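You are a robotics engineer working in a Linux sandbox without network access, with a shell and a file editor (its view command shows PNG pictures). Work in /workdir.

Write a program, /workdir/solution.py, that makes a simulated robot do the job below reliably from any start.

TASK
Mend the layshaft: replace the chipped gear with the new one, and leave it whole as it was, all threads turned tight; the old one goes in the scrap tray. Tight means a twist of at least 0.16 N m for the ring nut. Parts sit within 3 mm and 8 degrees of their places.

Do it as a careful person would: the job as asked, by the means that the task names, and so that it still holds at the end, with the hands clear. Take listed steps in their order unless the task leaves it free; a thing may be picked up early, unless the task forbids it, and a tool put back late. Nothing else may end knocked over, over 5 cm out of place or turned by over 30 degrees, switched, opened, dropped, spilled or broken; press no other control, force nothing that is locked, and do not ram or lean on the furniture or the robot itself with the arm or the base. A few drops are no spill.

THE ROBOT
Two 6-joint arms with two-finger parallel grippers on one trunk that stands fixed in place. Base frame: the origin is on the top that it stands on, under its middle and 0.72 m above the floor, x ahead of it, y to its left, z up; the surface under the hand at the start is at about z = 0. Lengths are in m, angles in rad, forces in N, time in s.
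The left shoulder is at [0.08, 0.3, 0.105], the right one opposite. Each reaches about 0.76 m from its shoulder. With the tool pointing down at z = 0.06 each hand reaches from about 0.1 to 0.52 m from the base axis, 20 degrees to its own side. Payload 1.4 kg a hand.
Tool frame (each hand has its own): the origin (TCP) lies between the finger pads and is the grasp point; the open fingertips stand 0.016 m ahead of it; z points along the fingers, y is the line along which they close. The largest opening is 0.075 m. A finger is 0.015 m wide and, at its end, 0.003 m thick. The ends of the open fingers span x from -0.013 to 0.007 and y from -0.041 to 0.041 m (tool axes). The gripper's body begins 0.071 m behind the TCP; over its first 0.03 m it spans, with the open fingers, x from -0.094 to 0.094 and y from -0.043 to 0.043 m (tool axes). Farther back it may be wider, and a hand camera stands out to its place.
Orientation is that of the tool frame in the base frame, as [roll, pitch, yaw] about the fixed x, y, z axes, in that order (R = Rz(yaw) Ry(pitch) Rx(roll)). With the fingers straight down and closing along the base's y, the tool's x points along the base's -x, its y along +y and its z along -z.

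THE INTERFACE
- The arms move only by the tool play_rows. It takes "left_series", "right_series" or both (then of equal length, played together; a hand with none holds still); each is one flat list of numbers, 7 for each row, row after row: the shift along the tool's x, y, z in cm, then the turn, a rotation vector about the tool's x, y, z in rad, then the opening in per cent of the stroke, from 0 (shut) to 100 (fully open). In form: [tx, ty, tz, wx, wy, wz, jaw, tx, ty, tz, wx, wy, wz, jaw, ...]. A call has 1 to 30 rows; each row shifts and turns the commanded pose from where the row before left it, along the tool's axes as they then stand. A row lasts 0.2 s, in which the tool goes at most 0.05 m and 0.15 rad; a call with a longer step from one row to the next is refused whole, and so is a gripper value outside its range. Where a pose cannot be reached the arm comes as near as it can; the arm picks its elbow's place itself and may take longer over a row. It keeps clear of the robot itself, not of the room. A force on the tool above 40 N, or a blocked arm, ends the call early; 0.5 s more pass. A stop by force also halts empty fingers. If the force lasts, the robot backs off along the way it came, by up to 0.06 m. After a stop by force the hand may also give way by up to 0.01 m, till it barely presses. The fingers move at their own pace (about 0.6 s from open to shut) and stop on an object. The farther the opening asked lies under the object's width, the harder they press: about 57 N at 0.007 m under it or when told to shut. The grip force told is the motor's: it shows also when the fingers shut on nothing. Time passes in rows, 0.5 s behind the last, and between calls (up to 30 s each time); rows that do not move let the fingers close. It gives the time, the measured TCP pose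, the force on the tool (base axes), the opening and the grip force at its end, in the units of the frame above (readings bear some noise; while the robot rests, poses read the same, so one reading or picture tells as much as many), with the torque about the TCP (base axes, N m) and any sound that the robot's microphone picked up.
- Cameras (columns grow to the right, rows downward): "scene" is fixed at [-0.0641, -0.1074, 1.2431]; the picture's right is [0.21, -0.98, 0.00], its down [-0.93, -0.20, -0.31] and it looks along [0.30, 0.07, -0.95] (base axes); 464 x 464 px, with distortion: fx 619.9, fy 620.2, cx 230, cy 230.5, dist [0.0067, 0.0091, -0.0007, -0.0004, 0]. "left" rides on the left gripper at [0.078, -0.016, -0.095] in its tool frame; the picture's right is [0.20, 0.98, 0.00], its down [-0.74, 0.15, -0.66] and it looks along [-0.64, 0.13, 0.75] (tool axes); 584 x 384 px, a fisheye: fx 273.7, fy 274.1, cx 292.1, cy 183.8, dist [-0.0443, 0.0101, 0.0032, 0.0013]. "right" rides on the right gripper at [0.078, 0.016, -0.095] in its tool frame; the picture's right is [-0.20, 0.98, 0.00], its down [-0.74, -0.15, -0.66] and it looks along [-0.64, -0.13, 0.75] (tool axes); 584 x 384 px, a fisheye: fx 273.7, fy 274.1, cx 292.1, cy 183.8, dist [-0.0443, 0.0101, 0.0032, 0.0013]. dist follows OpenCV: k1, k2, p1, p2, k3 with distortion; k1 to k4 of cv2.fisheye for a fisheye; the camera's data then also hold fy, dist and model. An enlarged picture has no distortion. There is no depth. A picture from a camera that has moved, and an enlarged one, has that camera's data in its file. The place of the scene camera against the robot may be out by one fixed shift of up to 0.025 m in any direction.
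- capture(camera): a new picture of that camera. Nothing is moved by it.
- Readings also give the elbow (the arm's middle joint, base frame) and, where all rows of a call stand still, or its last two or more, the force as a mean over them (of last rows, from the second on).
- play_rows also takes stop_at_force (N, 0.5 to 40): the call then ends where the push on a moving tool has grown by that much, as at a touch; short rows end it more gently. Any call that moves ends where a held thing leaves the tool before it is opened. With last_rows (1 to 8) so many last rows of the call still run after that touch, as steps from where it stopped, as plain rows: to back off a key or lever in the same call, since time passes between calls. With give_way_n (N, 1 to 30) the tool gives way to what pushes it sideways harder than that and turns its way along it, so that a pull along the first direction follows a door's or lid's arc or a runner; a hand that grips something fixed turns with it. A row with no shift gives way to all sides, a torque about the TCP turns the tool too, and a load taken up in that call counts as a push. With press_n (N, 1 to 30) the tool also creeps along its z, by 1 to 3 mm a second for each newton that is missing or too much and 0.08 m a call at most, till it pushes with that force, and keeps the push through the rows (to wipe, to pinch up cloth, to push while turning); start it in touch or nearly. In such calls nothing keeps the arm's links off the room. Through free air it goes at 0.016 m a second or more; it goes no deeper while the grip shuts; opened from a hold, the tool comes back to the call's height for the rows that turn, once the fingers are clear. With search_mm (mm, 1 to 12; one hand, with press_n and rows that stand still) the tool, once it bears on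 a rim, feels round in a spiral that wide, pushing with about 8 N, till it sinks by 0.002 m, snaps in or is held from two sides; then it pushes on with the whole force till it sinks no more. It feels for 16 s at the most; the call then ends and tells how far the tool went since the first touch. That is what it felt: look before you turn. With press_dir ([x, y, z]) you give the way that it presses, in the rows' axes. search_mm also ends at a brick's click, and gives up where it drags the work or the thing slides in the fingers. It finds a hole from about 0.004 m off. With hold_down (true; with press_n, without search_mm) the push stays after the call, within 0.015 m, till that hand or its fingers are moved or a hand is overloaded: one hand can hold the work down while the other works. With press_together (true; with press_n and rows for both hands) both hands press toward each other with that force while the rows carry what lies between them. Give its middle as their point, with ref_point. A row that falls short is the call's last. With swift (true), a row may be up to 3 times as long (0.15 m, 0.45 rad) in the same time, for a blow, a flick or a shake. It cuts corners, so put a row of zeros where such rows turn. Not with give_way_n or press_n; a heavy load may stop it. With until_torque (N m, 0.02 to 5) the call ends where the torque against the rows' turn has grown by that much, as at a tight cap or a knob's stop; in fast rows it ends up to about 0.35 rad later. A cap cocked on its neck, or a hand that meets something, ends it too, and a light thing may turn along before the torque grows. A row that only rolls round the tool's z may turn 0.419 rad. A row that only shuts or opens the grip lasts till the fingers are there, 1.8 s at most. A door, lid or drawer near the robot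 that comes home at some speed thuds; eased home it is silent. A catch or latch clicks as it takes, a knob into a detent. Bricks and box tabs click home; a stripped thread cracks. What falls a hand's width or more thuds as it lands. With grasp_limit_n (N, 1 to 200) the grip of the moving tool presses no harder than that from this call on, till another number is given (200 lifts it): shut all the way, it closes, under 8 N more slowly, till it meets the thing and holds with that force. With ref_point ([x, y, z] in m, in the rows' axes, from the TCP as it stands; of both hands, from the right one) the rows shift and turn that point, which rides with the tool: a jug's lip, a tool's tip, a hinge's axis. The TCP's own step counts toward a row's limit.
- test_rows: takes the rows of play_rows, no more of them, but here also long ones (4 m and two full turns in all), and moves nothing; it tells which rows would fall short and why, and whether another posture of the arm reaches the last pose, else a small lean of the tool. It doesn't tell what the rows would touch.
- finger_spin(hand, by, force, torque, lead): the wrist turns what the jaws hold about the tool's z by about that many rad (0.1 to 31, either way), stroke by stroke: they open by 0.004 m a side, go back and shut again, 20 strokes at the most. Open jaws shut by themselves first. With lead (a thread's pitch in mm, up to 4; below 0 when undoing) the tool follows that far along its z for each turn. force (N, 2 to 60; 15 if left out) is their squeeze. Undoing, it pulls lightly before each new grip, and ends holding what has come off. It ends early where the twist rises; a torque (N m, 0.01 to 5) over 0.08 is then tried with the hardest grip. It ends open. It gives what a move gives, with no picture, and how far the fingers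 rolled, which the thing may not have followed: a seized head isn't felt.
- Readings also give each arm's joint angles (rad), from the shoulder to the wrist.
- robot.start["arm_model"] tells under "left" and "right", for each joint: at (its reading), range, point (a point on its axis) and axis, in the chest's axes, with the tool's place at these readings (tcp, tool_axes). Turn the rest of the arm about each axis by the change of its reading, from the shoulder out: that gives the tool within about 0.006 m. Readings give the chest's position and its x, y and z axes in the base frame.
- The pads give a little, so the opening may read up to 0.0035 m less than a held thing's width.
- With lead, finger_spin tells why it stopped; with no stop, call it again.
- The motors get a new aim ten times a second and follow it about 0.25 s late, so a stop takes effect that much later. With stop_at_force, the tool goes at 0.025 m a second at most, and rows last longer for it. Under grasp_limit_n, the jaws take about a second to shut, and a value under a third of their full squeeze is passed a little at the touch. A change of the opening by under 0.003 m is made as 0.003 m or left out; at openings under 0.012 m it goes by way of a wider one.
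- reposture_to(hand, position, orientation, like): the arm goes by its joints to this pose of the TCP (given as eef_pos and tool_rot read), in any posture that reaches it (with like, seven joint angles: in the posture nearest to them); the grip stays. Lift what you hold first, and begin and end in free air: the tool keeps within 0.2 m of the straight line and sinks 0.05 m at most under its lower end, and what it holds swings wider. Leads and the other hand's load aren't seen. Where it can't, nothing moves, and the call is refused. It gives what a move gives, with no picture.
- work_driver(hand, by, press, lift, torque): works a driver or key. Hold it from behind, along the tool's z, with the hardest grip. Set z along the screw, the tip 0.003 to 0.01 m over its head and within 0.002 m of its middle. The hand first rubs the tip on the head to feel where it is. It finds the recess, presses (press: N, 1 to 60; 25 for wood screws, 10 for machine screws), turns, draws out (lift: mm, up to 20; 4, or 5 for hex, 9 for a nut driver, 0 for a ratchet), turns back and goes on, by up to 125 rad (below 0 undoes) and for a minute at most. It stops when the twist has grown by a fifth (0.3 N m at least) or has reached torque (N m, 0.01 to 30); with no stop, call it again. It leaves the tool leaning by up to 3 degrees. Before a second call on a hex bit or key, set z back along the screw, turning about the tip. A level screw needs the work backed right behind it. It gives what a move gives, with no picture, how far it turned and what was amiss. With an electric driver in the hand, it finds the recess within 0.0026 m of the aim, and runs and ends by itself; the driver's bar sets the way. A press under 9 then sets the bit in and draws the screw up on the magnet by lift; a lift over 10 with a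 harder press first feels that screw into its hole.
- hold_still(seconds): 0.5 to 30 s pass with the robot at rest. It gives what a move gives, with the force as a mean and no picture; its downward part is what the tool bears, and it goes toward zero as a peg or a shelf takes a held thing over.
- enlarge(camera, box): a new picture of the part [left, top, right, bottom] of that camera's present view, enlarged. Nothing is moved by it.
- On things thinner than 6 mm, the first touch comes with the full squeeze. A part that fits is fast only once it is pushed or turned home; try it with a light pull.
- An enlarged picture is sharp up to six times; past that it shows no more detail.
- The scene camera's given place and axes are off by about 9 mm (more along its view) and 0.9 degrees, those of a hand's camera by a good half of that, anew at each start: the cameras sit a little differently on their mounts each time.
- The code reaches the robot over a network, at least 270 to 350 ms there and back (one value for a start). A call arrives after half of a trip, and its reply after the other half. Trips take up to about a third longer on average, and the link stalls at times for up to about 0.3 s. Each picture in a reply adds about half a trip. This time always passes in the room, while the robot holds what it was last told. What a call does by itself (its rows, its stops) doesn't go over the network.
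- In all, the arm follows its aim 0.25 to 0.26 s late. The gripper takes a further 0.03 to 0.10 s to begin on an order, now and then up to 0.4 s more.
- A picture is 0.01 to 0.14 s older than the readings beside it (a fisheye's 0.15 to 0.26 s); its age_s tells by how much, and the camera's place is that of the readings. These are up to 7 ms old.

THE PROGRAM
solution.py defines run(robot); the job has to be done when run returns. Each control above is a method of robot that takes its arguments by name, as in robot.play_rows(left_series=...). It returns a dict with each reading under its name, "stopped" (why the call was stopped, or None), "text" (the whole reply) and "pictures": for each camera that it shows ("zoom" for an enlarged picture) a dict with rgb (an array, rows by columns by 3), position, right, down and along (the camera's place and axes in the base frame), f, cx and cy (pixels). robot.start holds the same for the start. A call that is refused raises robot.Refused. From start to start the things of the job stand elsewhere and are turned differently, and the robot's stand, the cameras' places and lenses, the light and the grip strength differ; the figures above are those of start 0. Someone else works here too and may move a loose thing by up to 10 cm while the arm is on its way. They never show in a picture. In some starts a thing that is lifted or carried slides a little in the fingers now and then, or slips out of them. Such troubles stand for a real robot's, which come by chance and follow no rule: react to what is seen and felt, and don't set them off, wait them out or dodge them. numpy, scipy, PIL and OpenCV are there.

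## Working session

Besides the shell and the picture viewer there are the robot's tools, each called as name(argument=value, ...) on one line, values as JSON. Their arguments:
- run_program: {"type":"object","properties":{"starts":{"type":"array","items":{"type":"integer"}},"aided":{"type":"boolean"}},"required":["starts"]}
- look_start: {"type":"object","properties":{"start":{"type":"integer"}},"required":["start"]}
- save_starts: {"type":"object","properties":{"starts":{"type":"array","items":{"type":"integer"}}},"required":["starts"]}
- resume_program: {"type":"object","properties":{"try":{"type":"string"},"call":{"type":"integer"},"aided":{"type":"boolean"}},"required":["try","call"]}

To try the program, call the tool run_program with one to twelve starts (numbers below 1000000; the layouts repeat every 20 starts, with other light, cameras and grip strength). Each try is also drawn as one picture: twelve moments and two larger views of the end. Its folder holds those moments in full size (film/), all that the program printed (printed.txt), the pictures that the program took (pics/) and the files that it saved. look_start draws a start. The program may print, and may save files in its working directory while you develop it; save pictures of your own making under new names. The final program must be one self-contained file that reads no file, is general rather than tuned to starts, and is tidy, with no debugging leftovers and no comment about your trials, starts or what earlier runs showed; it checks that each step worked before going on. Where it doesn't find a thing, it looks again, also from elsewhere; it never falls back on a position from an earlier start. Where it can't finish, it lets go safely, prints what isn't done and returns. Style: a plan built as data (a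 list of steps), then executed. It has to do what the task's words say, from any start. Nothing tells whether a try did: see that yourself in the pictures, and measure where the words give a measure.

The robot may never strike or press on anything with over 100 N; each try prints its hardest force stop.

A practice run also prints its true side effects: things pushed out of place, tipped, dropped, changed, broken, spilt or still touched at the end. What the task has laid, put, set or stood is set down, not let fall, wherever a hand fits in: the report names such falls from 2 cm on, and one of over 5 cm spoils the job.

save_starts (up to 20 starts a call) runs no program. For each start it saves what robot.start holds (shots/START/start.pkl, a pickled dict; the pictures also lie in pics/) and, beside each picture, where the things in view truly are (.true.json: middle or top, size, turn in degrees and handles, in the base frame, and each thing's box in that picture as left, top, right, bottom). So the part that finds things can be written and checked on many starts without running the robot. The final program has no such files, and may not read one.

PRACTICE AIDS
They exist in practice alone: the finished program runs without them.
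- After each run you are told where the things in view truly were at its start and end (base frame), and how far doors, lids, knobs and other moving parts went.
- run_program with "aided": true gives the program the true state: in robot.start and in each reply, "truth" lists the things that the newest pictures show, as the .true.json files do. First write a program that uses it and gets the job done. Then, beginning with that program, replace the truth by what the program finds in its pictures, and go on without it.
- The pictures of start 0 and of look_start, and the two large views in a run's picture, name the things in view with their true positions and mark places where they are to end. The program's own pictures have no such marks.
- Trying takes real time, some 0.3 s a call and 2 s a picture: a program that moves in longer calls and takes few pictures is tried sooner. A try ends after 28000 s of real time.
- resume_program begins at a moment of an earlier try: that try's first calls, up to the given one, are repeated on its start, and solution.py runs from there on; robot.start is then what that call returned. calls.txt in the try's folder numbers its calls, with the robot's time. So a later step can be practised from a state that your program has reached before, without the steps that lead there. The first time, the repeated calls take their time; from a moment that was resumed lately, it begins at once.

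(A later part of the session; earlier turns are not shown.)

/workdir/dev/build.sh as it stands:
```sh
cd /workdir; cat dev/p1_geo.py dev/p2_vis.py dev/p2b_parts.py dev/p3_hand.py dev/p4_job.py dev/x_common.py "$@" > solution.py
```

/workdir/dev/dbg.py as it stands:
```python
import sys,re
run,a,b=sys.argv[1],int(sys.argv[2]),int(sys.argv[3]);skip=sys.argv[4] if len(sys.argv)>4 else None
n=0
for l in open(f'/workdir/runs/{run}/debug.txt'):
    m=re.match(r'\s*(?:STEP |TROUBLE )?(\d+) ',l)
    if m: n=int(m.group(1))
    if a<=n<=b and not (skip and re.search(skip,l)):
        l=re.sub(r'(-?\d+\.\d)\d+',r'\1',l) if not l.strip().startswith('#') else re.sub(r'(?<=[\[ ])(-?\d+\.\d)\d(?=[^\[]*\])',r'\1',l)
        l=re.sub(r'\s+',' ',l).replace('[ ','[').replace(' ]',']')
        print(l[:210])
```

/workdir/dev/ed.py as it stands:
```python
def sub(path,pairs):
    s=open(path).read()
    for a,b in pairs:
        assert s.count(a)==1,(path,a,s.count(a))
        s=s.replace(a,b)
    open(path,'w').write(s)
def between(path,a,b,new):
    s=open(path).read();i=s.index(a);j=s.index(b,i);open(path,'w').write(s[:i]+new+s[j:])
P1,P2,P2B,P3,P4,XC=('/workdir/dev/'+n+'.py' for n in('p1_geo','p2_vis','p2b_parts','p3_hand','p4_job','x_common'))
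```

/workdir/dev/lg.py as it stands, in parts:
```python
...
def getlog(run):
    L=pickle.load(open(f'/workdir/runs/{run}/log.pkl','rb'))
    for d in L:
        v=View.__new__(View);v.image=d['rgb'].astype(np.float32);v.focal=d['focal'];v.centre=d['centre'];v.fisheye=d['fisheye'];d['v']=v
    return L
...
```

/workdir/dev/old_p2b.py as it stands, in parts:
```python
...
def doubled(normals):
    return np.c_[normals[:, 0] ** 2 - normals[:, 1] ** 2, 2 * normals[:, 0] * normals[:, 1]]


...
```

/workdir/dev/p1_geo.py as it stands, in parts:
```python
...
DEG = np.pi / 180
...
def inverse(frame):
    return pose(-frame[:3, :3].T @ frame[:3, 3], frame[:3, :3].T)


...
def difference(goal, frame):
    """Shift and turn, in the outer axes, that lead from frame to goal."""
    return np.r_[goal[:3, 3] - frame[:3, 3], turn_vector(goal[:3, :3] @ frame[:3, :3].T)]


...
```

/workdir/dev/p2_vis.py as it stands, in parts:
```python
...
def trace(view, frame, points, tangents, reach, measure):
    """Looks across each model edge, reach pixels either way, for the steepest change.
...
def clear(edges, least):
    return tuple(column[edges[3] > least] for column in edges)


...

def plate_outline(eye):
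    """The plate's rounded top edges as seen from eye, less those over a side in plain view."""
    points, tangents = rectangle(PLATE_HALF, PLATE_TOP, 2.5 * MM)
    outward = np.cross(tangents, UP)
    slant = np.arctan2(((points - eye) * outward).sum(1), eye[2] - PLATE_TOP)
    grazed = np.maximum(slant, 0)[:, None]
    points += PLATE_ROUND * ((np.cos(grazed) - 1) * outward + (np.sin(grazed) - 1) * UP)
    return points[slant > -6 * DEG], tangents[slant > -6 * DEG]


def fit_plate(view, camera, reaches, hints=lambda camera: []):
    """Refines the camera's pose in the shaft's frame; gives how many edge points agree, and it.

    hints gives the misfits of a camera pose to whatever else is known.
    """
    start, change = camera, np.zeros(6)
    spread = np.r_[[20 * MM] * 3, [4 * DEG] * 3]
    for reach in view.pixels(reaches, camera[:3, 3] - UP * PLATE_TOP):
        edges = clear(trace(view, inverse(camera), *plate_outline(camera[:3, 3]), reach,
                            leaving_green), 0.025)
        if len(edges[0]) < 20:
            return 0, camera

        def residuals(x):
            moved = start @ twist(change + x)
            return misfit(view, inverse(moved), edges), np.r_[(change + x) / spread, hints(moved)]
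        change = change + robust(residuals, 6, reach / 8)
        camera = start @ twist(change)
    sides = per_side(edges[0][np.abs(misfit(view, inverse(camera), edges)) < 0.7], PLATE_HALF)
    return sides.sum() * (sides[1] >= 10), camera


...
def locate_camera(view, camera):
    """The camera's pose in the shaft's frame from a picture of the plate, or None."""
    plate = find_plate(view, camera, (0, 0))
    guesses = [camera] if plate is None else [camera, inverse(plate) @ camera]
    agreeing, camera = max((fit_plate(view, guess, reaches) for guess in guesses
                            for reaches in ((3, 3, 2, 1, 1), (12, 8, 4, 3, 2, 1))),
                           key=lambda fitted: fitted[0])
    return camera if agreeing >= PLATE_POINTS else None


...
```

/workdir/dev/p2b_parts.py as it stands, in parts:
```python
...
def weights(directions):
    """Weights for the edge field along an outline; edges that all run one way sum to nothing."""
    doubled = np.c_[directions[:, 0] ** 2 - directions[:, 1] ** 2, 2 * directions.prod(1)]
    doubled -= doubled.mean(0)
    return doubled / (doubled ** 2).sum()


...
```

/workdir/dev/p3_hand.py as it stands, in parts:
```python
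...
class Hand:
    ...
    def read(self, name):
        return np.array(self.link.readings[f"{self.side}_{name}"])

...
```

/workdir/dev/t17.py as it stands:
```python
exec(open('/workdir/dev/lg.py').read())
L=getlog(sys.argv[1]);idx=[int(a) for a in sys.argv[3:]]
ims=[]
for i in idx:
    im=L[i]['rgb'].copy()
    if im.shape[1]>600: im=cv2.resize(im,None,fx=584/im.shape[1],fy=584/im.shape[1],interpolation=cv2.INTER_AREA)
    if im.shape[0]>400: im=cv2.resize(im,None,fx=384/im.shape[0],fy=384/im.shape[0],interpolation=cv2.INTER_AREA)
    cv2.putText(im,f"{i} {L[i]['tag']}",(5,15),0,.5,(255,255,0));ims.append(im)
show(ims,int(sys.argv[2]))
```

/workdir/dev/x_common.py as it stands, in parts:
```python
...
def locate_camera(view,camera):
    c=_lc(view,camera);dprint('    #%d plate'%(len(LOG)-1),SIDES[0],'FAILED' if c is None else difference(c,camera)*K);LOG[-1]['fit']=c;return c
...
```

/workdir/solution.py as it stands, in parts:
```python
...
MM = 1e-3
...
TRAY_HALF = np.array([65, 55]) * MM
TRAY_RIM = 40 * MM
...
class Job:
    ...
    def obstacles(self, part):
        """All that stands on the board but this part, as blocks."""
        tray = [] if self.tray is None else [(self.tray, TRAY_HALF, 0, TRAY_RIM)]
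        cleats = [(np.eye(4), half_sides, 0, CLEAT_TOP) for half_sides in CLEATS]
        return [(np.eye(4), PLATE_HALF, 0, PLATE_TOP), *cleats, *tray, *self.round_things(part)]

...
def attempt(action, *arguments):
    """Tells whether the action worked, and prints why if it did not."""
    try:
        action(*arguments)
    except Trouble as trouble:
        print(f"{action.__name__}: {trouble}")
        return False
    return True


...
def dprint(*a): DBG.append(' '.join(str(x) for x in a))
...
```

View /workdir/m0.png

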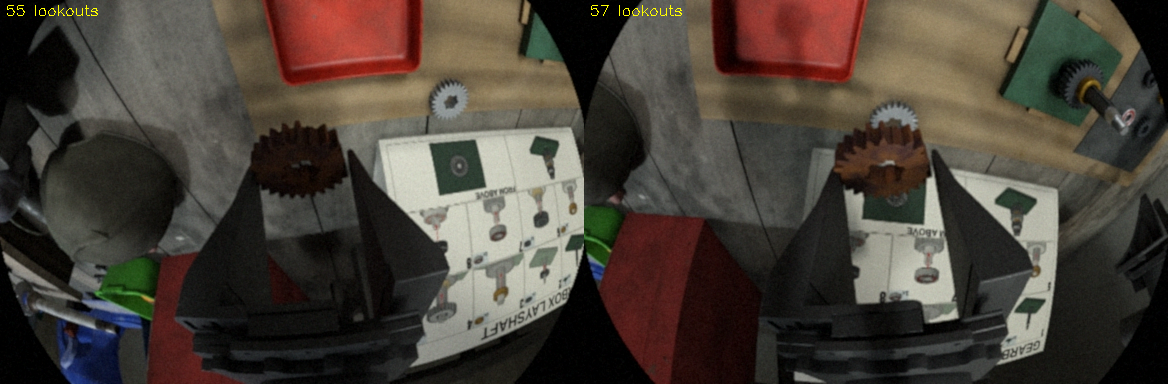

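```bash
cd /workdir; python3 dev/dbg.py 022_start14 0 14 | cut -c1-220; python3 dev/t17.py 022_start14 3 0 1 3; grep -h -m2 "plate" runs/022_*/debug.txt | grep "#1 "
```

```text
STEP 0 survey right cpu 0 t 0.0 
 1 attempt/survey/set_jaw r p [397.0 -299.2 115.8] yaw -0 ln 0 q4 1.4 lag [0. -0.6 0. -0. -0. -0.1] F [-0.2 -0.4 -0.7] Mz 0.0 w 75.0 0.1 
 2 survey/travel r p [254.4 -155.5 185.3] yaw 55 ln 18 q4 1.3 lag [-1.5 -0.3 -0.5 -0.3 0.3 0.0] F [2.2 1.4 1.] Mz 0.0 w 75.0 0.0 
 4 survey/sighting r p [-0.6 -0.0 169.4] yaw 50 ln 16 q4 1.3 lag [0.6 0.0 0.5 0.1 -0.0 -0.6] F [-4.8 -6.8 -5.2] Mz 0.0 w 75.0 0.0 
 #1 plate [0 0 27 33] FAILED 
 6 survey/travel r p [203.0 -97.9 184.4] yaw 25 ln 18 q4 1.3 lag [1.3 0.0 0.3 -0.2 -0.2 0.0] F [1.7 -0.7 1.1] Mz 0.0 w 75.0 0.1 
 8 survey/sighting r p [-0.1 -0.6 170.2] yaw 45 ln 16 q4 1.4 lag [0.2 0.4 -0.2 0.6 0. 0.9] F [3.6 4.4 3.] Mz -0.0 w 75.0 0.1 
 #3 plate [0 0 29 32] FAILED 
 10 survey/travel r p [304.5 -175.2 183.7] yaw 80 ln 18 q4 1.4 lag [-3.6 0.2 1.1 -0.4 0.2 -0.4] F [-3.3 -3.2 -3.9] Mz 0.0 w 75.0 0.0 
 12 survey/sighting r p [-3.5 0.1 169.0] yaw 49 ln 16 q4 1.3 lag [3.4 -0.1 0.9 0.1 0.0 -0.4] F [-5. -5.3 -4.1] Mz 0.0 w 75.0 0.0 
 #5 plate [0 0 27 33] FAILED 
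TROUBLE 13 the shaft's plate is not in sight 
STEP 13 let_go cpu 1 t 18.0 
 14 attempt/let_go/set_jaw r p [-3.5 0.1 169.0] yaw 49 ln 16 q4 1.3 lag [3.4 -0.1 0.9 0.1 0.0 -0.4] F [-3.5 -3. -3.4] Mz 0.0 w 75.0 0.1 
    #1 plate [16 21 34 35] [ 2.27 -1.09 -0.66 -2.04 -1.01  0.79]
    #1 plate [14 18 30 33] [  7.6  -10.5   -1.05  -0.68   0.1    1.31]
    #1 plate [ 1 30 32 34] [-16.95 -17.27  -1.21   0.29  -2.01   0.66]
    #1 plate [ 0  0 27 33] FAILED
    #1 plate [ 1 30 34 35] [-13.39  -9.08  -3.64   1.28   1.32  -3.71]
    #1 plate [11 17 32 39] [20.75 -0.94  1.56 -2.72  1.15  1.77]
    #1 plate [21 24 32 37] [  8.08 -10.65   1.95  -0.89   1.57  -0.04]
    #1 plate [17 21 40 50] [22.81  7.84  3.13 -4.29  1.39  2.57]
    #1 plate [ 1 28 29 39] [  1.99 -26.97  -2.49   1.47  -1.29   0.42]
    #1 plate [ 1 26 32 37] [-29.47  -0.71  -4.04  -0.15  -3.48  -1.97]
```

View /workdir/m0.png

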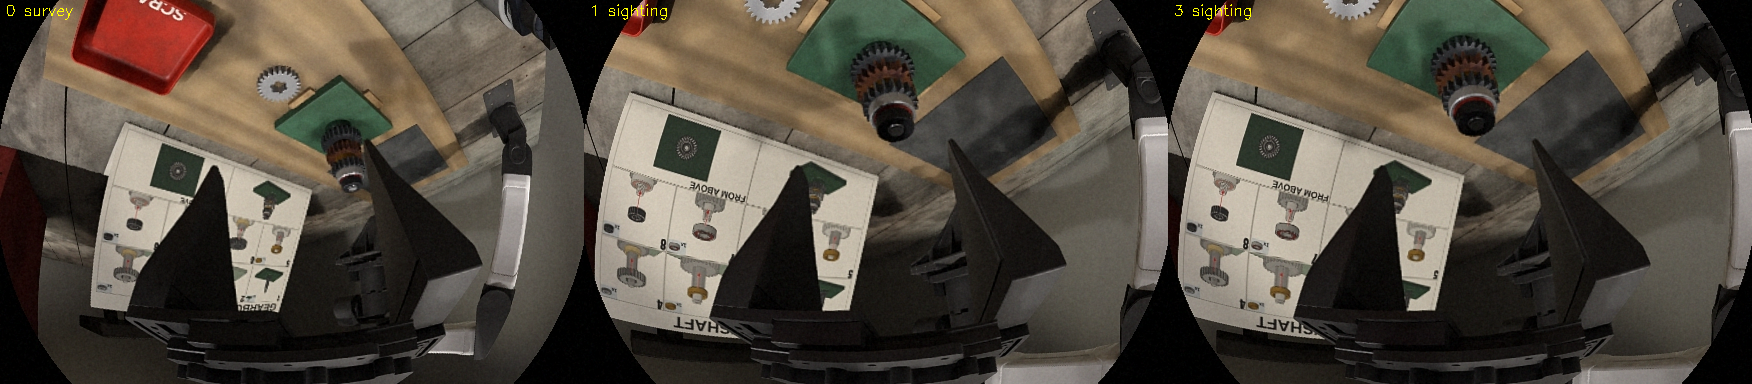

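```bash
cd /workdir; python3 - <<'E'
exec(open('/workdir/dev/ed.py').read())
sub(P2,[('''def plate_outline(eye):
    """The plate's rounded top edges as seen from eye, less those over a side in plain view."""
''','''def plate_outline(eye, overlook):
    """The plate's rounded top edges, less those whose side the eye sees by more than overlook."""
'''),
("    return points[slant > -6 * DEG], tangents[slant > -6 * DEG]\n","    return points[slant > -overlook], tangents[slant > -overlook]\n"),
("def fit_plate(view, camera, reaches, hints=lambda camera: []):","def fit_plate(view, camera, reaches, hints=lambda camera: [], overlook=6 * DEG):"),
("""        edges = clear(trace(view, inverse(camera), *plate_outline(camera[:3, 3]), reach,
                            leaving_green), 0.025)
""","""        outline = plate_outline(camera[:3, 3], overlook)
        edges = clear(trace(view, inverse(camera), *outline, reach, leaving_green), 0.025)
"""),
("""    agreeing, camera = max((fit_plate(view, guess, reaches) for guess in guesses
                            for reaches in ((3, 3, 2, 1, 1), (12, 8, 4, 3, 2, 1))),
                           key=lambda fitted: fitted[0])
""","""    fitted = [fit_plate(view, guess, reaches, overlook=20 * DEG)
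              for guess, reaches in product(guesses, ((3, 3, 2, 1, 1), (12, 8, 4, 3, 2, 1)))]
    agreeing, camera = max(fitted, key=lambda item: item[0])
""")])
sub(P2B,[("""    doubled -= doubled.mean(0)
    return doubled / (doubled ** 2).sum()
""","""    doubled -= doubled.sum(0) / max(len(doubled), 1)
    return doubled / max((doubled ** 2).sum(), 1)
""")])
E
cat > dev/t29.py <<'E'
exec(open('/workdir/dev/lg.py').read())
_ps=per_side;SIDES=[None]
def per_side(p,h):
    SIDES[0]=_ps(p,h);return SIDES[0]
for run in sorted(glob.glob('/workdir/runs/022_*')):
    run=run.split('/')[-1];L=getlog(run);n=0;worst=np.zeros(6)
    for i,d in enumerate(L):
        if d['tag']=='sighting' and d['fisheye'] is not None and n<3:
            n+=1;c=locate_camera(d['v'],d['cam'])
            print(run,i,SIDES[0],None if c is None else difference(c,d['cam'])*K,'old',None if d.get('fit') is None else difference(d['fit'],d['cam'])*K)
E
python3 dev/t29.py
```

```text
022_start10 1 [16 21 34 35] [ 2.27 -1.09 -0.66 -2.04 -1.01  0.79] old [ 2.27 -1.09 -0.66 -2.04 -1.01  0.79]
022_start10 9 [11 25 36 49] [ 13.17 -16.88   3.07   1.77   3.69   3.91] old [ 13.17 -16.88   3.07   1.77   3.69   3.91]
022_start11 1 [14 18 30 33] [  7.6  -10.5   -1.05  -0.68   0.1    1.31] old [  7.6  -10.5   -1.05  -0.68   0.1    1.31]
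022_start11 9 [16 21 36 50] [ 19.43 -11.65   2.61   3.85   1.2   -1.28] old [ 19.37 -11.69   2.6    3.86   1.19  -1.28]
022_start12 1 [29 31 32 34] [ -7.98 -23.51  -3.     1.6   -0.65   1.43] old [-16.95 -17.27  -1.21   0.29  -2.01   0.66]
022_start12 9 [26 31 33 47] [-15.24  10.86  -4.01  -1.16  -2.29   0.27] old [-22.06   2.39  -1.65   0.69  -3.24   0.64]
022_start14 1 [26 28 29 34] [-16.36 -42.34  -3.42   4.33  -0.76   0.68] old None
022_start14 3 [26 27 31 33] [ -7.26 -41.02  -3.39   4.37  -0.44   4.82] old None
022_start14 5 [29 30 32 34] [-13.18 -48.08  -4.23   4.7   -0.13   1.26] old None
022_start16 1 [27 29 35 36] [ -7.75 -12.61  -4.57   2.02   2.26  -3.37] old [-13.39  -9.08  -3.64   1.28   1.32  -3.71]
022_start16 9 [24 33 33 48] [-7.93  1.59 -2.76 -0.28  0.05  2.62] old [-12.48  -3.09  -1.99   0.68  -0.68   2.93]
022_start17 1 [11 17 32 39] [20.75 -0.94  1.56 -2.72  1.15  1.77] old [20.75 -0.94  1.56 -2.72  1.15  1.77]
022_start17 9 [20 24 35 50] [-1.21 -6.79  8.88  2.63 -0.66 -1.02] old [-1.21 -6.79  8.88  2.63 -0.66 -1.02]
022_start18 1 [21 24 32 37] [  8.08 -10.65   1.95  -0.89   1.57  -0.04] old [  8.08 -10.65   1.95  -0.89   1.57  -0.04]
022_start18 9 [22 32 34 48] [-14.81   1.85   4.36  -0.86  -0.88   1.92] old [-16.83   0.06   4.59  -0.5   -1.21   2.04]
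022_start21 1 [17 21 40 50] [22.82  7.84  3.13 -4.29  1.39  2.57] old [22.81  7.84  3.13 -4.29  1.39  2.57]
022_start21 9 [19 24 24 24] [-19.11   6.5   -6.03  -0.82  -3.05  -0.21] old [-27.89  -0.15  -7.18   0.25  -4.66   0.84]
022_start4 1 [19 28 29 39] [ -0.08 -23.93  -2.32   0.96  -1.68   0.18] old [  1.99 -26.97  -2.49   1.47  -1.29   0.42]
022_start4 9 [15 23 32 49] [ 6.48 -3.07 -6.28  0.33  0.31 -0.11] old [ 6.5  -3.05 -6.27  0.33  0.32 -0.12]
022_start7 1 [23 26 31 36] [-23.24  -5.67  -4.74   0.83  -2.49  -1.42] old [-29.47  -0.71  -4.04  -0.15  -3.48  -1.97]
022_start7 9 [16 25 37 50] [ 12.26 -10.1    1.81   2.31   1.34   0.49] old [ 12.26 -10.1    1.81   2.31   1.34   0.49]
```

```bash
cd /workdir; cat runs/022_start12/printed.txt; grep -n TROUBLE runs/022_start12/debug.txt; n=$(grep -n TROUBLE runs/022_start12/debug.txt | head -1 | cut -d: -f1); sed -n "$((n-16)),$((n+22))p" runs/022_start12/debug.txt | cut -c1-230
```

```text
solution.py:453: RuntimeWarning: Mean of empty slice.
  doubled -= doubled.mean(0)
numpy/_core/_methods.py:136: RuntimeWarning: invalid value encountered in divide
  ret = um.true_divide(
296 mount small gear : the small gear is not seen in the fingers
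297 lay_by : the small gear slipped out of the fingers
calls 494 pics 132 cpu 77
320:TROUBLE 296 the small gear is not seen in the fingers
324:TROUBLE 297 the small gear slipped out of the fingers
   282 mount/put_on l p [ -0.11   0.71 134.38] yaw -43 ln 8 q4 1.40 lag [-0.08 -0.65  0.21 -0.08  0.12  0.19] F [ 5.  -4.4  1.6] Mz 0.01 w 28.8 34.4  
   283 slide/feel l p [ 0.36  0.16 82.3 ] yaw -43 ln 8 q4 1.19 lag [-0.54 -0.11 -1.7  -0.07  0.11  0.07] F [ 4.8 -4.6  6.9] Mz 0.03 w 28.8 34.6  
   284 put_on/release/set_jaw l p [ 0.39  0.13 82.98] yaw -43 ln 8 q4 1.19 lag [-0.54 -0.1  -2.38  0.01  0.19  0.07] F [-0.5 -1.4  0.4] Mz -0.01 w 39.8 0.0  
   285 put_on/release l p [  0.74  -1.07 137.75] yaw -43 ln 8 q4 1.41 lag [-0.85  1.04  0.27  0.19  0.41  0.3 ] F [-5.1  4.6 -3.2] Mz -0.01 w 39.8 0.1  
   286 put_on/release/set_jaw l p [  0.69  -1.52 137.31] yaw -43 ln 8 q4 1.41 lag [-0.83  1.49  0.71  0.24  0.3   0.32] F [-0.4  0.7 -0.3] Mz 0.02 w 74.9 0.1  
    #77 plate [33 37 42 49] [ 0.58  0.19 -0.29  0.12 -0.09  0.25]
    #78 spacer 0.58 [ 0.06  0.24 80.39] tilt [-0.03 -0.18] yaw 89.7 in tool [10.1   1.05 72.37] true [ 0.  0. 80.] -90.0 0
STEP 288 mount small gear cpu 46 t 587.0
   289 fetch/travel l p [-59.8  169.79  45.21] yaw -40 ln 8 q4 0.99 lag [ 0.2  -0.6  -1.11 -0.32 -0.35 -0.7 ] F [ 0.  -0.3  2.4] Mz 0.03 w 74.9 0.1  
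    #79 small gear 0.88 [-58.84 170.6    9.88] tilt [-0.15 -0.37] yaw 89.6 in tool [ 4.42  1.23 51.05] true [-59. 172.  14.] -91.0 0
   291 fetch/descend l p [-59.52 171.88  30.15] yaw -41 ln 8 q4 0.92 lag [ 1.02 -1.61 -0.43  0.02  0.19  0.19] F [ 3.5 -1.8  1.8] Mz 0.04 w 56.9 0.0  
   292 descend/feel l p [-59.38 171.83  14.21] yaw -41 ln 8 q4 0.85 lag [ 0.92 -1.57 -0.48  0.06  0.3   0.19] F [-0.6 -0.7  1.4] Mz 0.01 w 56.9 0.1  
   293 put_on/fetch/set_jaw l p [-58.5  171.09  14.34] yaw -41 ln 8 q4 0.85 lag [ 0.03 -0.83 -0.61  0.05  0.31  0.41] F [-3.4  1.6  0. ] Mz 0.03 w 42.2 35.5  
   294 put_on/fetch l p [-59.08 170.06  37.86] yaw -41 ln 8 q4 0.95 lag [0.6  0.19 0.87 0.06 0.3  0.59] F [-0.1  0.2 -3.1] Mz 0.0 w 43.2 0.6  
    #80 small gear 0.06 [-52.42 167.47  31.53] tilt [-1.51  0.7 ] yaw 103.5 in tool [-5.72  2.44 23.23] true [-58. 173.  14.] -93.0 0
    #81 small gear 0.11 [-63.8  179.48  33.26] tilt [-12.22  10.81] yaw 101.8 in tool [10.33  3.93 19.15] true [-58. 173.  14.] -93.0 0
TROUBLE 296 the small gear is not seen in the fingers
STEP 296 let_go cpu 57 t 600.7
STEP 296 lay_by cpu 57 t 600.7
   297 set_down/travel l p [-59.22 170.78  40.63] yaw -42 ln 8 q4 0.96 lag [ 0.04 -0.7  -0.27  0.2  -0.18 -0.13] F [ 1.5 -2.5 -1.6] Mz 0.06 w 0.0 22.2 EXC 
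TROUBLE 297 the small gear slipped out of the fingers
   298 attempt/let_go/set_jaw l p [-59.3  170.74  40.44] yaw -42 ln 8 q4 0.96 lag [ 0.11 -0.63 -0.08  0.07 -0.19 -0.03] F [ 0.7 -0.9  0.2] Mz 0.02 w 12.0 0.0  
   299 attempt/let_go l p [-58.93 171.15 138.25] yaw -42 ln 8 q4 1.35 lag [-0.29 -0.44 -0.24  0.09  0.28 -0.  ] F [-1.8  0.2 -2.7] Mz -0.01 w 12.0 0.0  
   300 attempt/let_go/set_jaw l p [-58.65 170.64 138.73] yaw -42 ln 9 q4 1.35 lag [-0.56  0.03 -0.71  0.24  0.34  0.02] F [ 1.5 -1.4  1.3] Mz -0.01 w 74.9 0.0  
STEP 300 mount small gear cpu 57 t 617.2
   301 lookouts/travel l p [-94.25 182.55 139.99] yaw -60 ln 4 q4 1.46 lag [-1.    0.52  0.01  0.19 -0.08 -0.3 ] F [ 2.2 -0.7  2.5] Mz 0.04 w 74.9 0.1  
    #83 small gear 0.92 [-56.18 173.51   9.58] tilt [-0.14 -0.49] yaw 86.9 in tool [-17.2   29.01 147.91] true [-58. 173.  14.] -93.0 0
   304 fetch/travel l p [-59.52 174.96  43.48] yaw -50 ln 7 q4 0.99 lag [ 3.49 -1.65 -0.09 -0.64 -0.32  0.53] F [0.3 0.3 2.1] Mz -0.04 w 74.9 0.1  
    #84 small gear 0.89 [-57.39 171.39  10.22] tilt [-0.22 -0.37] yaw 87.1 in tool [ 0.16 -0.77 49.52] true [-58. 173.  14.] -93.0 0
   306 descend/settle l p [-57.26 172.06  42.5 ] yaw -49 ln 8 q4 0.98 lag [ 0.1  -1.05  1.02  0.09 -0.04 -0.03] F [ 3.6 -1.   0.7] Mz -0.02 w 56.9 0.0  
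   307 fetch/descend l p [-56.64 170.92  31.1 ] yaw -49 ln 8 q4 0.93 lag [-0.48  0.06 -1.04  0.18  0.1  -0.09] F [1.5 0.3 1.8] Mz -0.04 w 56.9 0.0  
   308 descend/feel l p [-54.94 169.61  14.85] yaw -49 ln 8 q4 0.85 lag [-2.16  1.35 -0.78  0.24  0.19 -0.14] F [0.4 1.1 1.6] Mz -0.01 w 56.9 0.0  
   309 fetch/settle l p [-56.82 170.08  13.97] yaw -49 ln 8 q4 0.86 lag [-0.36  0.95  0.08  0.   -0.09  0.01] F [1.2 1.2 2.4] Mz -0.04 w 56.9 0.1  
   310 put_on/fetch/set_jaw l p [-57.13 169.65  13.7 ] yaw -49 ln 8 q4 0.85 lag [-0.04  1.37  0.35  0.03 -0.05  0.01] F [ 0.6  0.8 -0.2] Mz -0.02 w 42.0 34.2  
   311 put_on/fetch l p [-58.16 169.13  36.53] yaw -50 ln 8 q4 0.96 lag [ 0.97  1.89  2.52  0.01 -0.1   0.24] F [ 0.3  0.5 -3. ] Mz -0.05 w 42.0 33.6  
    #85 small gear 0.74 [-58.83 170.11  33.48] tilt [ 0.04 -0.32] yaw 86.9 in tool [ 1.59  0.13 18.85] true [-59. 172.  37.] -93.0 0
   313 put_on/travel l p [  2.39   1.5  139.31] yaw -47 ln 8 q4 1.42 lag [-1.69 -2.5  -1.3   0.27 -0.05 -0.03] F [ 1.8 -0.9  0.6] Mz -0.06 w 42.0 34.3  
    #86 plate [33 38 38 39] [ 0.17  0.25 -0.38  0.03  0.07 -0.02]
    #87 small gear 0.71 [  0.76   1.83 135.96] tilt [0.2  0.35] yaw 89.7 in tool [ 1.54  0.11 18.94] true [  0.   2. 136.] -90.0 0
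```

```bash
cd /workdir; python3 - <<'E'
exec(open('/workdir/dev/ed.py').read())
sub(P4,[("    except Trouble as trouble:\n        print(","    except (Trouble, ValueError, cv2.error) as trouble:\n        print(")])
sub(XC,[("""    except Trouble as trouble:
        dprint('TROUBLE'""","""    except (Trouble, ValueError, cv2.error) as trouble:
        if not isinstance(trouble,Trouble): traceback.print_exc(file=sys.stdout)
        dprint('TROUBLE'""")])
sub(P4,[("[(self.tray, TRAY_HALF, 0, TRAY_RIM)]","[(self.tray, TRAY_HALF, 2 * MM, TRAY_RIM)]")])
E
sh dev/build.sh; python3 -c "import ast;ast.parse(open('solution.py').read())"
```

```text
(no output)
```

run_program(starts=[14,20,22,23,25,26,28,29,33,35], aided=true)

```text
start 14: the program ran to its end; ended at 947 s after 482 calls; force stops 0; side effects: none; picture: runs/023_start14/film.png
truly, at the start (base frame, m): large gear middle [0.32, 0.05, 0.052], turned -90.0 degrees; new gear middle [0.319, -0.067, 0.018], turned 175.0 degrees; small gear middle [0.32, 0.05, 0.096], turned -90.0 degrees; shaft bearing middle [0.32, 0.05, 0.108], turned -90.0 degrees; ring nut middle [0.32, 0.05, 0.119], turned -90.0 degrees; chipped gear middle [0.32, 0.05, 0.074], turned -90.0 degrees; scrap tray top [0.34, -0.24, 0.016], turned -90.0 degrees; scrap tray middle [0.34, -0.24, 0.026], turned -90.0 degrees; gearbox board middle [0.325, 0.05, 0.01], turned -90.0 degrees; splined shaft middle [0.32, 0.05, 0.069], turned -90.0 degrees; mudguard middle [0.503, -0.598, 0.069], turned -90.0 degrees; leaflet middle [0.607, 0.006, 0.133], turned -91.0 degrees; old engine middle [0.336, -0.706, 0.132], turned -90.0 degrees
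truly, at the end (base frame, m): large gear middle [0.32, 0.05, 0.052], turned -90.0 degrees; new gear middle [0.32, 0.05, 0.074], turned 150.0 degrees; small gear middle [0.32, 0.051, 0.096], turned -150.0 degrees; bronze spacer middle [0.32, 0.051, 0.085], turned -90.0 degrees; shaft bearing middle [0.32, 0.05, 0.108], turned -90.0 degrees; ring nut middle [0.32, 0.05, 0.119], turned -173.0 degrees; chipped gear middle [0.336, -0.241, 0.022], turned -130.0 degrees; scrap tray top [0.34, -0.24, 0.016], turned -90.0 degrees; scrap tray middle [0.34, -0.24, 0.026], turned -90.0 degrees; gearbox board middle [0.325, 0.05, 0.01], turned -90.0 degrees; splined shaft middle [0.32, 0.05, 0.069], turned -90.0 degrees; mudguard middle [0.503, -0.598, 0.069], turned -90.0 degrees; leaflet middle [0.607, 0.006, 0.133], turned -91.0 degrees; old engine middle [0.336, -0.706, 0.132], turned -90.0 degrees
calls 482 pics 129 cpu 56

start 20: the program ran to its end; ended at 936 s after 460 calls; force stops 0; side effects: none; picture: runs/023_start20/film.png
truly, at the start (base frame, m): large gear middle [0.32, 0.05, 0.052], turned -90.0 degrees; new gear middle [0.428, -0.064, 0.018], turned 107.0 degrees; small gear middle [0.32, 0.05, 0.096], turned -90.0 degrees; shaft bearing middle [0.32, 0.05, 0.108], turned -90.0 degrees; ring nut middle [0.32, 0.05, 0.119], turned -90.0 degrees; chipped gear middle [0.32, 0.05, 0.074], turned -90.0 degrees; scrap tray top [0.28, -0.1, 0.016], turned -9.0 degrees; scrap tray middle [0.28, -0.1, 0.026], turned -9.0 degrees; gearbox board middle [0.325, 0.05, 0.01], turned -90.0 degrees; splined shaft middle [0.32, 0.05, 0.069], turned -90.0 degrees; mudguard middle [0.503, -0.598, 0.069], turned -90.0 degrees; leaflet middle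 [0.617, 0.019, 0.133], turned -81.0 degrees; old engine middle [0.336, -0.706, 0.132], turned -90.0 degrees; polish pot middle [0.656, -0.645, 0.015], turned -90.0 degrees
truly, at the end (base frame, m): large gear middle [0.32, 0.05, 0.052], turned -90.0 degrees; new gear middle [0.32, 0.05, 0.074], turned 150.0 degrees; small gear middle [0.32, 0.051, 0.096], turned -150.0 degrees; bronze spacer middle [0.32, 0.051, 0.085], turned -90.0 degrees; shaft bearing middle [0.32, 0.051, 0.108], turned -92.0 degrees; ring nut middle [0.32, 0.05, 0.119], turned -71.0 degrees; chipped gear middle [0.277, -0.108, 0.022], turned -102.0 degrees; scrap tray top [0.28, -0.1, 0.016], turned -9.0 degrees; scrap tray middle [0.28, -0.1, 0.026], turned -9.0 degrees; gearbox board middle [0.325, 0.05, 0.01], turned -90.0 degrees; splined shaft middle [0.32, 0.05, 0.069], turned -90.0 degrees; mudguard middle [0.503, -0.598, 0.069], turned -90.0 degrees; leaflet middle [0.617, 0.019, 0.133], turned -81.0 degrees; old engine middle [0.336, -0.706, 0.132], turned -90.0 degrees; polish pot middle [0.656, -0.645, 0.015], turned -90.0 degrees
277 mount small gear : the small gear is not where it should be
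calls 460 pics 125 cpu 58

start 22: the program ran to its end; ended at 898 s after 435 calls; force stops 0; side effects: none; picture: runs/023_start22/film.png
truly, at the start (base frame, m): large gear middle [0.32, 0.05, 0.052], turned -90.0 degrees; new gear middle [0.444, -0.122, 0.018], turned 86.0 degrees; small gear middle [0.32, 0.05, 0.096], turned -90.0 degrees; bronze spacer middle [0.32, 0.05, 0.063], turned -90.0 degrees; shaft bearing middle [0.32, 0.05, 0.108], turned -90.0 degrees; ring nut middle [0.32, 0.05, 0.119], turned -90.0 degrees; chipped gear middle [0.32, 0.05, 0.074], turned -90.0 degrees; scrap tray top [0.34, -0.24, 0.016], turned -90.0 degrees; scrap tray middle [0.34, -0.24, 0.026], turned -90.0 degrees; gearbox board middle [0.325, 0.05, 0.01], turned -90.0 degrees; splined shaft middle [0.32, 0.05, 0.069], turned -90.0 degrees; mudguard middle [0.503, -0.598, 0.069], turned -90.0 degrees; leaflet middle [0.61, 0.0, 0.133], turned -92.0 degrees; old engine middle [0.336, -0.706, 0.132], turned -90.0 degrees
truly, at the end (base frame, m): large gear middle [0.32, 0.05, 0.052], turned -90.0 degrees; new gear middle [0.32, 0.05, 0.074], turned 150.0 degrees; small gear middle [0.32, 0.051, 0.096], turned -90.0 degrees; bronze spacer middle [0.32, 0.051, 0.085], turned -89.0 degrees; shaft bearing middle [0.32, 0.05, 0.108], turned -90.0 degrees; ring nut middle [0.32, 0.05, 0.119], turned -50.0 degrees; chipped gear middle [0.336, -0.242, 0.022], turned -131.0 degrees; scrap tray top [0.34, -0.24, 0.016], turned -90.0 degrees; scrap tray middle [0.34, -0.24, 0.026], turned -90.0 degrees; gearbox board middle [0.325, 0.05, 0.01], turned -90.0 degrees; splined shaft middle [0.32, 0.05, 0.069], turned -90.0 degrees; mudguard middle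 [0.503, -0.598, 0.069], turned -90.0 degrees; leaflet middle [0.61, 0.0, 0.133], turned -92.0 degrees; old engine middle [0.336, -0.706, 0.132], turned -90.0 degrees
calls 435 pics 121 cpu 58

start 23: the program ran to its end; ended at 924 s after 469 calls; force stops 0; side effects: none; picture: runs/023_start23/film.png
truly, at the start (base frame, m): large gear middle [0.32, 0.05, 0.052], turned -90.0 degrees; new gear middle [0.316, -0.079, 0.018], turned -116.0 degrees; small gear middle [0.32, 0.05, 0.096], turned -90.0 degrees; bronze spacer middle [0.32, 0.05, 0.063], turned -90.0 degrees; bronze spacer middle [0.32, 0.05, 0.085], turned -90.0 degrees; shaft bearing middle [0.32, 0.05, 0.108], turned -90.0 degrees; ring nut middle [0.32, 0.05, 0.119], turned -90.0 degrees; chipped gear middle [0.32, 0.05, 0.074], turned -90.0 degrees; scrap tray top [0.34, -0.24, 0.016], turned -90.0 degrees; scrap tray middle [0.34, -0.24, 0.026], turned -90.0 degrees; gearbox board middle [0.325, 0.05, 0.01], turned -90.0 degrees; splined shaft middle [0.32, 0.05, 0.069], turned -90.0 degrees; leaflet middle [0.58, 0.05, 0.133], turned -90.0 degrees; mudguard middle [0.503, -0.598, 0.069], turned -90.0 degrees; old engine middle [0.336, -0.706, 0.132], turned -90.0 degrees
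truly, at the end (base frame, m): large gear middle [0.32, 0.05, 0.052], turned -90.0 degrees; new gear middle [0.32, 0.05, 0.074], turned -90.0 degrees; small gear middle [0.32, 0.05, 0.096], turned -90.0 degrees; bronze spacer middle [0.32, 0.05, 0.063], turned -90.0 degrees; bronze spacer middle [0.32, 0.051, 0.085], turned -90.0 degrees; shaft bearing middle [0.32, 0.05, 0.108], turned -73.0 degrees; ring nut middle [0.32, 0.05, 0.119], turned -47.0 degrees; chipped gear middle [0.334, -0.241, 0.022], turned -130.0 degrees; scrap tray top [0.34, -0.24, 0.016], turned -90.0 degrees; scrap tray middle [0.34, -0.24, 0.026], turned -90.0 degrees; gearbox board middle [0.325, 0.05, 0.01], turned -90.0 degrees; splined shaft middle [0.32, 0.05, 0.069], turned -90.0 degrees; leaflet middle [0.58, 0.05, 0.133], turned -90.0 degrees; mudguard middle [0.503, -0.598, 0.069], turned -90.0 degrees; old engine middle [0.336, -0.706, 0.132], turned -90.0 degrees
calls 469 pics 128 cpu 56

start 25: the program ran to its end; ended at 917 s after 458 calls; force stops 0; side effects: none; picture: runs/023_start25/film.png
truly, at the start (base frame, m): large gear middle [0.32, -0.05, 0.052], turned -90.0 degrees; new gear middle [0.435, -0.104, 0.018], turned 156.0 degrees; small gear middle [0.32, -0.05, 0.096], turned -90.0 degrees; bronze spacer middle [0.32, -0.05, 0.063], turned -90.0 degrees; shaft bearing middle [0.32, -0.05, 0.108], turned -90.0 degrees; ring nut middle [0.32, -0.05, 0.119], turned -90.0 degrees; chipped gear middle [0.32, -0.05, 0.074], turned -90.0 degrees; scrap tray top [0.34, -0.34, 0.016], turned -90.0 degrees; scrap tray middle [0.34, -0.34, 0.026], turned -90.0 degrees; leaflet middle [0.606, -0.112, 0.133], turned -89.0 degrees; splined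 shaft middle [0.32, -0.05, 0.069], turned -90.0 degrees; gearbox board middle [0.325, -0.05, 0.01], turned -90.0 degrees; mudguard middle [0.503, -0.698, 0.069], turned -90.0 degrees
truly, at the end (base frame, m): large gear middle [0.32, -0.05, 0.052], turned -90.0 degrees; new gear middle [0.32, -0.05, 0.074], turned 150.0 degrees; small gear middle [0.319, -0.05, 0.096], turned -90.0 degrees; bronze spacer middle [0.32, -0.05, 0.063], turned -90.0 degrees; bronze spacer middle [0.32, -0.05, 0.085], turned -89.0 degrees; shaft bearing middle [0.32, -0.05, 0.108], turned -89.0 degrees; ring nut middle [0.32, -0.05, 0.119], turned -67.0 degrees; chipped gear middle [0.334, -0.344, 0.022], turned -143.0 degrees; scrap tray top [0.34, -0.344, 0.016], turned -90.0 degrees; scrap tray middle [0.34, -0.344, 0.026], turned -90.0 degrees; leaflet middle [0.606, -0.112, 0.133], turned -89.0 degrees; splined shaft middle [0.32, -0.05, 0.069], turned -90.0 degrees; gearbox board middle [0.325, -0.05, 0.01], turned -90.0 degrees; mudguard middle [0.503, -0.698, 0.069], turned -90.0 degrees
31 survey left : the shaft's plate is not in sight
calls 458 pics 126 cpu 56

start 26: the program ran to its end; ended at 918 s after 459 calls; force stops 0; side effects: none; picture: runs/023_start26/film.png
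truly, at the start (base frame, m): large gear middle [0.32, 0.05, 0.052], turned -90.0 degrees; new gear middle [0.37, -0.125, 0.018], turned 139.0 degrees; small gear middle [0.32, 0.05, 0.096], turned -90.0 degrees; shaft bearing middle [0.32, 0.05, 0.108], turned -90.0 degrees; ring nut middle [0.32, 0.05, 0.119], turned -90.0 degrees; chipped gear middle [0.32, 0.05, 0.074], turned -90.0 degrees; scrap tray top [0.34, -0.24, 0.016], turned -90.0 degrees; scrap tray middle [0.34, -0.24, 0.026], turned -90.0 degrees; gearbox board middle [0.325, 0.05, 0.01], turned -90.0 degrees; splined shaft middle [0.32, 0.05, 0.069], turned -90.0 degrees; mudguard middle [0.503, -0.598, 0.069], turned -90.0 degrees; leaflet middle [0.597, -0.028, 0.133], turned -87.0 degrees; old engine middle [0.336, -0.706, 0.132], turned -90.0 degrees; polish pot middle [0.656, -0.645, 0.015], turned -90.0 degrees
truly, at the end (base frame, m): large gear middle [0.32, 0.05, 0.052], turned -90.0 degrees; new gear middle [0.32, 0.05, 0.074], turned 150.0 degrees; small gear middle [0.32, 0.051, 0.096], turned -90.0 degrees; bronze spacer middle [0.32, 0.051, 0.085], turned -91.0 degrees; shaft bearing middle [0.32, 0.051, 0.108], turned -89.0 degrees; ring nut middle [0.32, 0.05, 0.119], turned -52.0 degrees; chipped gear middle [0.338, -0.244, 0.022], turned -132.0 degrees; scrap tray top [0.34, -0.24, 0.016], turned -90.0 degrees; scrap tray middle [0.34, -0.24, 0.026], turned -90.0 degrees; gearbox board middle [0.325, 0.05, 0.01], turned -90.0 degrees; splined shaft middle [0.32, 0.05, 0.069], turned -90.0 degrees; mudguard middle [0.503, -0.598, 0.069], turned -90.0 degrees; leaflet middle [0.597, -0.028, 0.133], turned -87.0 degrees; old engine middle [0.336, -0.706, 0.132], turned -90.0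 degrees; polish pot middle [0.656, -0.645, 0.015], turned -90.0 degrees
calls 459 pics 126 cpu 55

start 28: the program ran to its end; ended at 872 s after 444 calls; force stops 0; side effects: none; picture: runs/023_start28/film.png
truly, at the start (base frame, m): large gear middle [0.27, -0.05, 0.052], turned -90.0 degrees; new gear middle [0.306, -0.187, 0.018], turned 165.0 degrees; small gear middle [0.27, -0.05, 0.096], turned -90.0 degrees; shaft bearing middle [0.27, -0.05, 0.108], turned -90.0 degrees; ring nut middle [0.27, -0.05, 0.119], turned -90.0 degrees; chipped gear middle [0.27, -0.05, 0.074], turned -90.0 degrees; scrap tray top [0.29, -0.34, 0.016], turned -90.0 degrees; scrap tray middle [0.29, -0.34, 0.026], turned -90.0 degrees; leaflet middle [0.545, -0.073, 0.133], turned -87.0 degrees; splined shaft middle [0.27, -0.05, 0.069], turned -90.0 degrees; gearbox board middle [0.275, -0.05, 0.01], turned -90.0 degrees; mudguard middle [0.453, -0.698, 0.069], turned -90.0 degrees
truly, at the end (base frame, m): large gear middle [0.27, -0.05, 0.052], turned -90.0 degrees; new gear middle [0.306, -0.187, 0.018], turned 165.0 degrees; small gear middle [0.278, 0.191, 0.02], turned -58.0 degrees; bronze spacer middle [0.27, -0.05, 0.063], turned -90.0 degrees; bronze spacer middle [0.352, -0.19, 0.017], turned -123.0 degrees; shaft bearing middle [0.281, 0.121, 0.02], turned -70.0 degrees; ring nut middle [0.282, -0.332, 0.022], turned -81.0 degrees; chipped gear middle [0.212, -0.19, 0.018], turned 148.0 degrees; scrap tray top [0.29, -0.34, 0.016], turned -90.0 degrees; scrap tray middle [0.29, -0.34, 0.026], turned -90.0 degrees; leaflet middle [0.545, -0.073, 0.133], turned -87.0 degrees; splined shaft middle [0.27, -0.05, 0.069], turned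 -90.0 degrees; gearbox board middle [0.275, -0.05, 0.01], turned -90.0 degrees; mudguard middle [0.453, -0.698, 0.069], turned -90.0 degrees
150 unscrew ring nut : something lies where the ring nut was to go
154 lay_by : something lies where the ring nut was to go
237 scrap chipped gear : something lies where the chipped gear was to go
265 scrap chipped gear : something lies where the chipped gear was to go
293 scrap chipped gear : something lies where the chipped gear was to go
320 scrap chipped gear : something lies where the chipped gear was to go
347 scrap chipped gear : something lies where the chipped gear was to go
375 scrap chipped gear : something lies where the chipped gear was to go
404 scrap chipped gear : something lies where the chipped gear was to go
432 scrap chipped gear : something lies where the chipped gear was to go
Not done: scrap chipped gear; mount new gear; mount spacer; mount small gear; mount bearing; screw_on ring nut
calls 444 pics 108 cpu 74

start 29: the program ran to its end; ended at 978 s after 474 calls; force stops 0; side effects: none; picture: runs/023_start29/film.png
truly, at the start (base frame, m): large gear middle [0.32, 0.05, 0.052], turned -90.0 degrees; new gear middle [0.396, -0.124, 0.018], turned -29.0 degrees; small gear middle [0.32, 0.05, 0.096], turned -90.0 degrees; bronze spacer middle [0.32, 0.05, 0.063], turned -90.0 degrees; shaft bearing middle [0.32, 0.05, 0.108], turned -90.0 degrees; ring nut middle [0.32, 0.05, 0.119], turned -90.0 degrees; chipped gear middle [0.32, 0.05, 0.074], turned -90.0 degrees; scrap tray top [0.34, -0.24, 0.016], turned -90.0 degrees; scrap tray middle [0.34, -0.24, 0.026], turned -90.0 degrees; gearbox board middle [0.325, 0.05, 0.01], turned -90.0 degrees; splined shaft middle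 [0.32, 0.05, 0.069], turned -90.0 degrees; mudguard middle [0.503, -0.598, 0.069], turned -90.0 degrees; leaflet middle [0.601, 0.037, 0.133], turned -88.0 degrees; old engine middle [0.336, -0.706, 0.132], turned -90.0 degrees
truly, at the end (base frame, m): large gear middle [0.32, 0.05, 0.052], turned -90.0 degrees; new gear middle [0.32, 0.05, 0.074], turned -30.0 degrees; small gear middle [0.32, 0.051, 0.096], turned -90.0 degrees; bronze spacer middle [0.32, 0.05, 0.085], turned -90.0 degrees; shaft bearing middle [0.32, 0.05, 0.108], turned -90.0 degrees; ring nut middle [0.32, 0.05, 0.119], turned -57.0 degrees; chipped gear middle [0.335, -0.243, 0.022], turned -131.0 degrees; scrap tray top [0.341, -0.242, 0.016], turned -90.0 degrees; scrap tray middle [0.341, -0.242, 0.026], turned -90.0 degrees; gearbox board middle [0.325, 0.05, 0.01], turned -90.0 degrees; splined shaft middle [0.32, 0.05, 0.069], turned -90.0 degrees; mudguard middle [0.503, -0.598, 0.069], turned -90.0 degrees; leaflet middle [0.601, 0.037, 0.133], turned -88.0 degrees; old engine middle [0.336, -0.706, 0.132], turned -90.0 degrees
296 mount small gear : the small gear is not where it should be
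calls 474 pics 125 cpu 57

start 33: the program ran to its end; ended at 782 s after 469 calls; force stops 0; side effects: none; picture: runs/023_start33/film.png
truly, at the start (base frame, m): large gear middle [0.27, 0.05, 0.052], turned -90.0 degrees; new gear middle [0.361, -0.097, 0.018], turned -174.0 degrees; small gear middle [0.27, 0.05, 0.096], turned -90.0 degrees; shaft bearing middle [0.27, 0.05, 0.108], turned -90.0 degrees; ring nut middle [0.27, 0.05, 0.119], turned -90.0 degrees; chipped gear middle [0.27, 0.05, 0.074], turned -90.0 degrees; scrap tray top [0.29, -0.24, 0.016], turned -90.0 degrees; scrap tray middle [0.29, -0.24, 0.026], turned -90.0 degrees; leaflet middle [0.541, 0.041, 0.133], turned -89.0 degrees; gearbox board middle [0.275, 0.05, 0.01], turned -90.0 degrees; splined shaft middle [0.27, 0.05, 0.069], turned -90.0 degrees; mudguard middle [0.453, -0.598, 0.069], turned -90.0 degrees; polish pot middle [0.606, -0.645, 0.015], turned -90.0 degrees; old engine middle [0.286, -0.706, 0.132], turned -90.0 degrees
truly, at the end (base frame, m): large gear middle [0.27, 0.05, 0.052], turned -90.0 degrees; new gear middle [0.27, 0.049, 0.074], turned -150.0 degrees; small gear middle [0.27, 0.05, 0.096], turned -150.0 degrees; bronze spacer middle [0.27, 0.05, 0.063], turned -90.0 degrees; bronze spacer middle [0.27, 0.05, 0.085], turned -89.0 degrees; shaft bearing middle [0.27, 0.05, 0.108], turned -107.0 degrees; ring nut middle [0.099, 0.19, 0.014], turned 115.0 degrees; chipped gear middle [0.285, -0.242, 0.022], turned -130.0 degrees; scrap tray top [0.29, -0.24, 0.016], turned -90.0 degrees; scrap tray middle [0.29, -0.24, 0.026], turned -90.0 degrees; leaflet middle [0.541, 0.041, 0.133], turned -89.0 degrees; gearbox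 board middle [0.275, 0.05, 0.01], turned -90.0 degrees; splined shaft middle [0.27, 0.05, 0.069], turned -90.0 degrees; mudguard middle [0.453, -0.598, 0.069], turned -90.0 degrees; polish pot middle [0.606, -0.645, 0.015], turned -90.0 degrees; old engine middle [0.286, -0.706, 0.132], turned -90.0 degrees
336 screw_on ring nut : the ring nut is not where it should be
447 screw_on ring nut : the left hand cannot be raised there
450 screw_on ring nut : the left hand cannot be raised there
453 screw_on ring nut : the left hand cannot be raised there
456 screw_on ring nut : the left hand cannot be raised there
459 screw_on ring nut : the left hand cannot be raised there
462 screw_on ring nut : the left hand cannot be raised there
465 screw_on ring nut : the left hand cannot be raised there
Not done: screw_on ring nut
calls 469 pics 192 cpu 77

start 35: the program ran to its end; ended at 971 s after 477 calls; force stops 0; side effects: none; picture: runs/023_start35/film.png
truly, at the start (base frame, m): large gear middle [0.32, 0.0, 0.052], turned -90.0 degrees; new gear middle [0.424, -0.1, 0.018], turned 12.0 degrees; small gear middle [0.32, 0.0, 0.096], turned -90.0 degrees; shaft bearing middle [0.32, 0.0, 0.108], turned -90.0 degrees; ring nut middle [0.32, 0.0, 0.119], turned -90.0 degrees; chipped gear middle [0.32, 0.0, 0.074], turned -90.0 degrees; scrap tray top [0.386, -0.246, 0.016], turned -175.0 degrees; scrap tray middle [0.386, -0.246, 0.026], turned -175.0 degrees; gearbox board middle [0.325, 0.0, 0.01], turned -90.0 degrees; splined shaft middle [0.32, 0.0, 0.069], turned -90.0 degrees; leaflet middle [0.585, -0.012, 0.133], turned -90.0 degrees; mudguard middle [0.503, -0.648, 0.069], turned -90.0 degrees
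truly, at the end (base frame, m): large gear middle [0.32, 0.0, 0.052], turned -90.0 degrees; new gear middle [0.32, -0.001, 0.074], turned 30.0 degrees; small gear middle [0.32, -0.001, 0.096], turned -90.0 degrees; bronze spacer middle [0.32, 0.0, 0.085], turned -87.0 degrees; shaft bearing middle [0.32, 0.0, 0.108], turned -89.0 degrees; ring nut middle [0.32, 0.0, 0.119], turned -65.0 degrees; chipped gear middle [0.385, -0.249, 0.022], turned -131.0 degrees; scrap tray top [0.386, -0.246, 0.016], turned -175.0 degrees; scrap tray middle [0.386, -0.246, 0.026], turned -175.0 degrees; gearbox board middle [0.325, 0.0, 0.01], turned -90.0 degrees; splined shaft middle [0.32, 0.0, 0.069], turned -90.0 degrees; leaflet middle [0.585, -0.012, 0.133], turned -90.0 degrees; mudguard middle [0.503, -0.648, 0.069], turned -90.0 degrees
calls 477 pics 126 cpu 56
```

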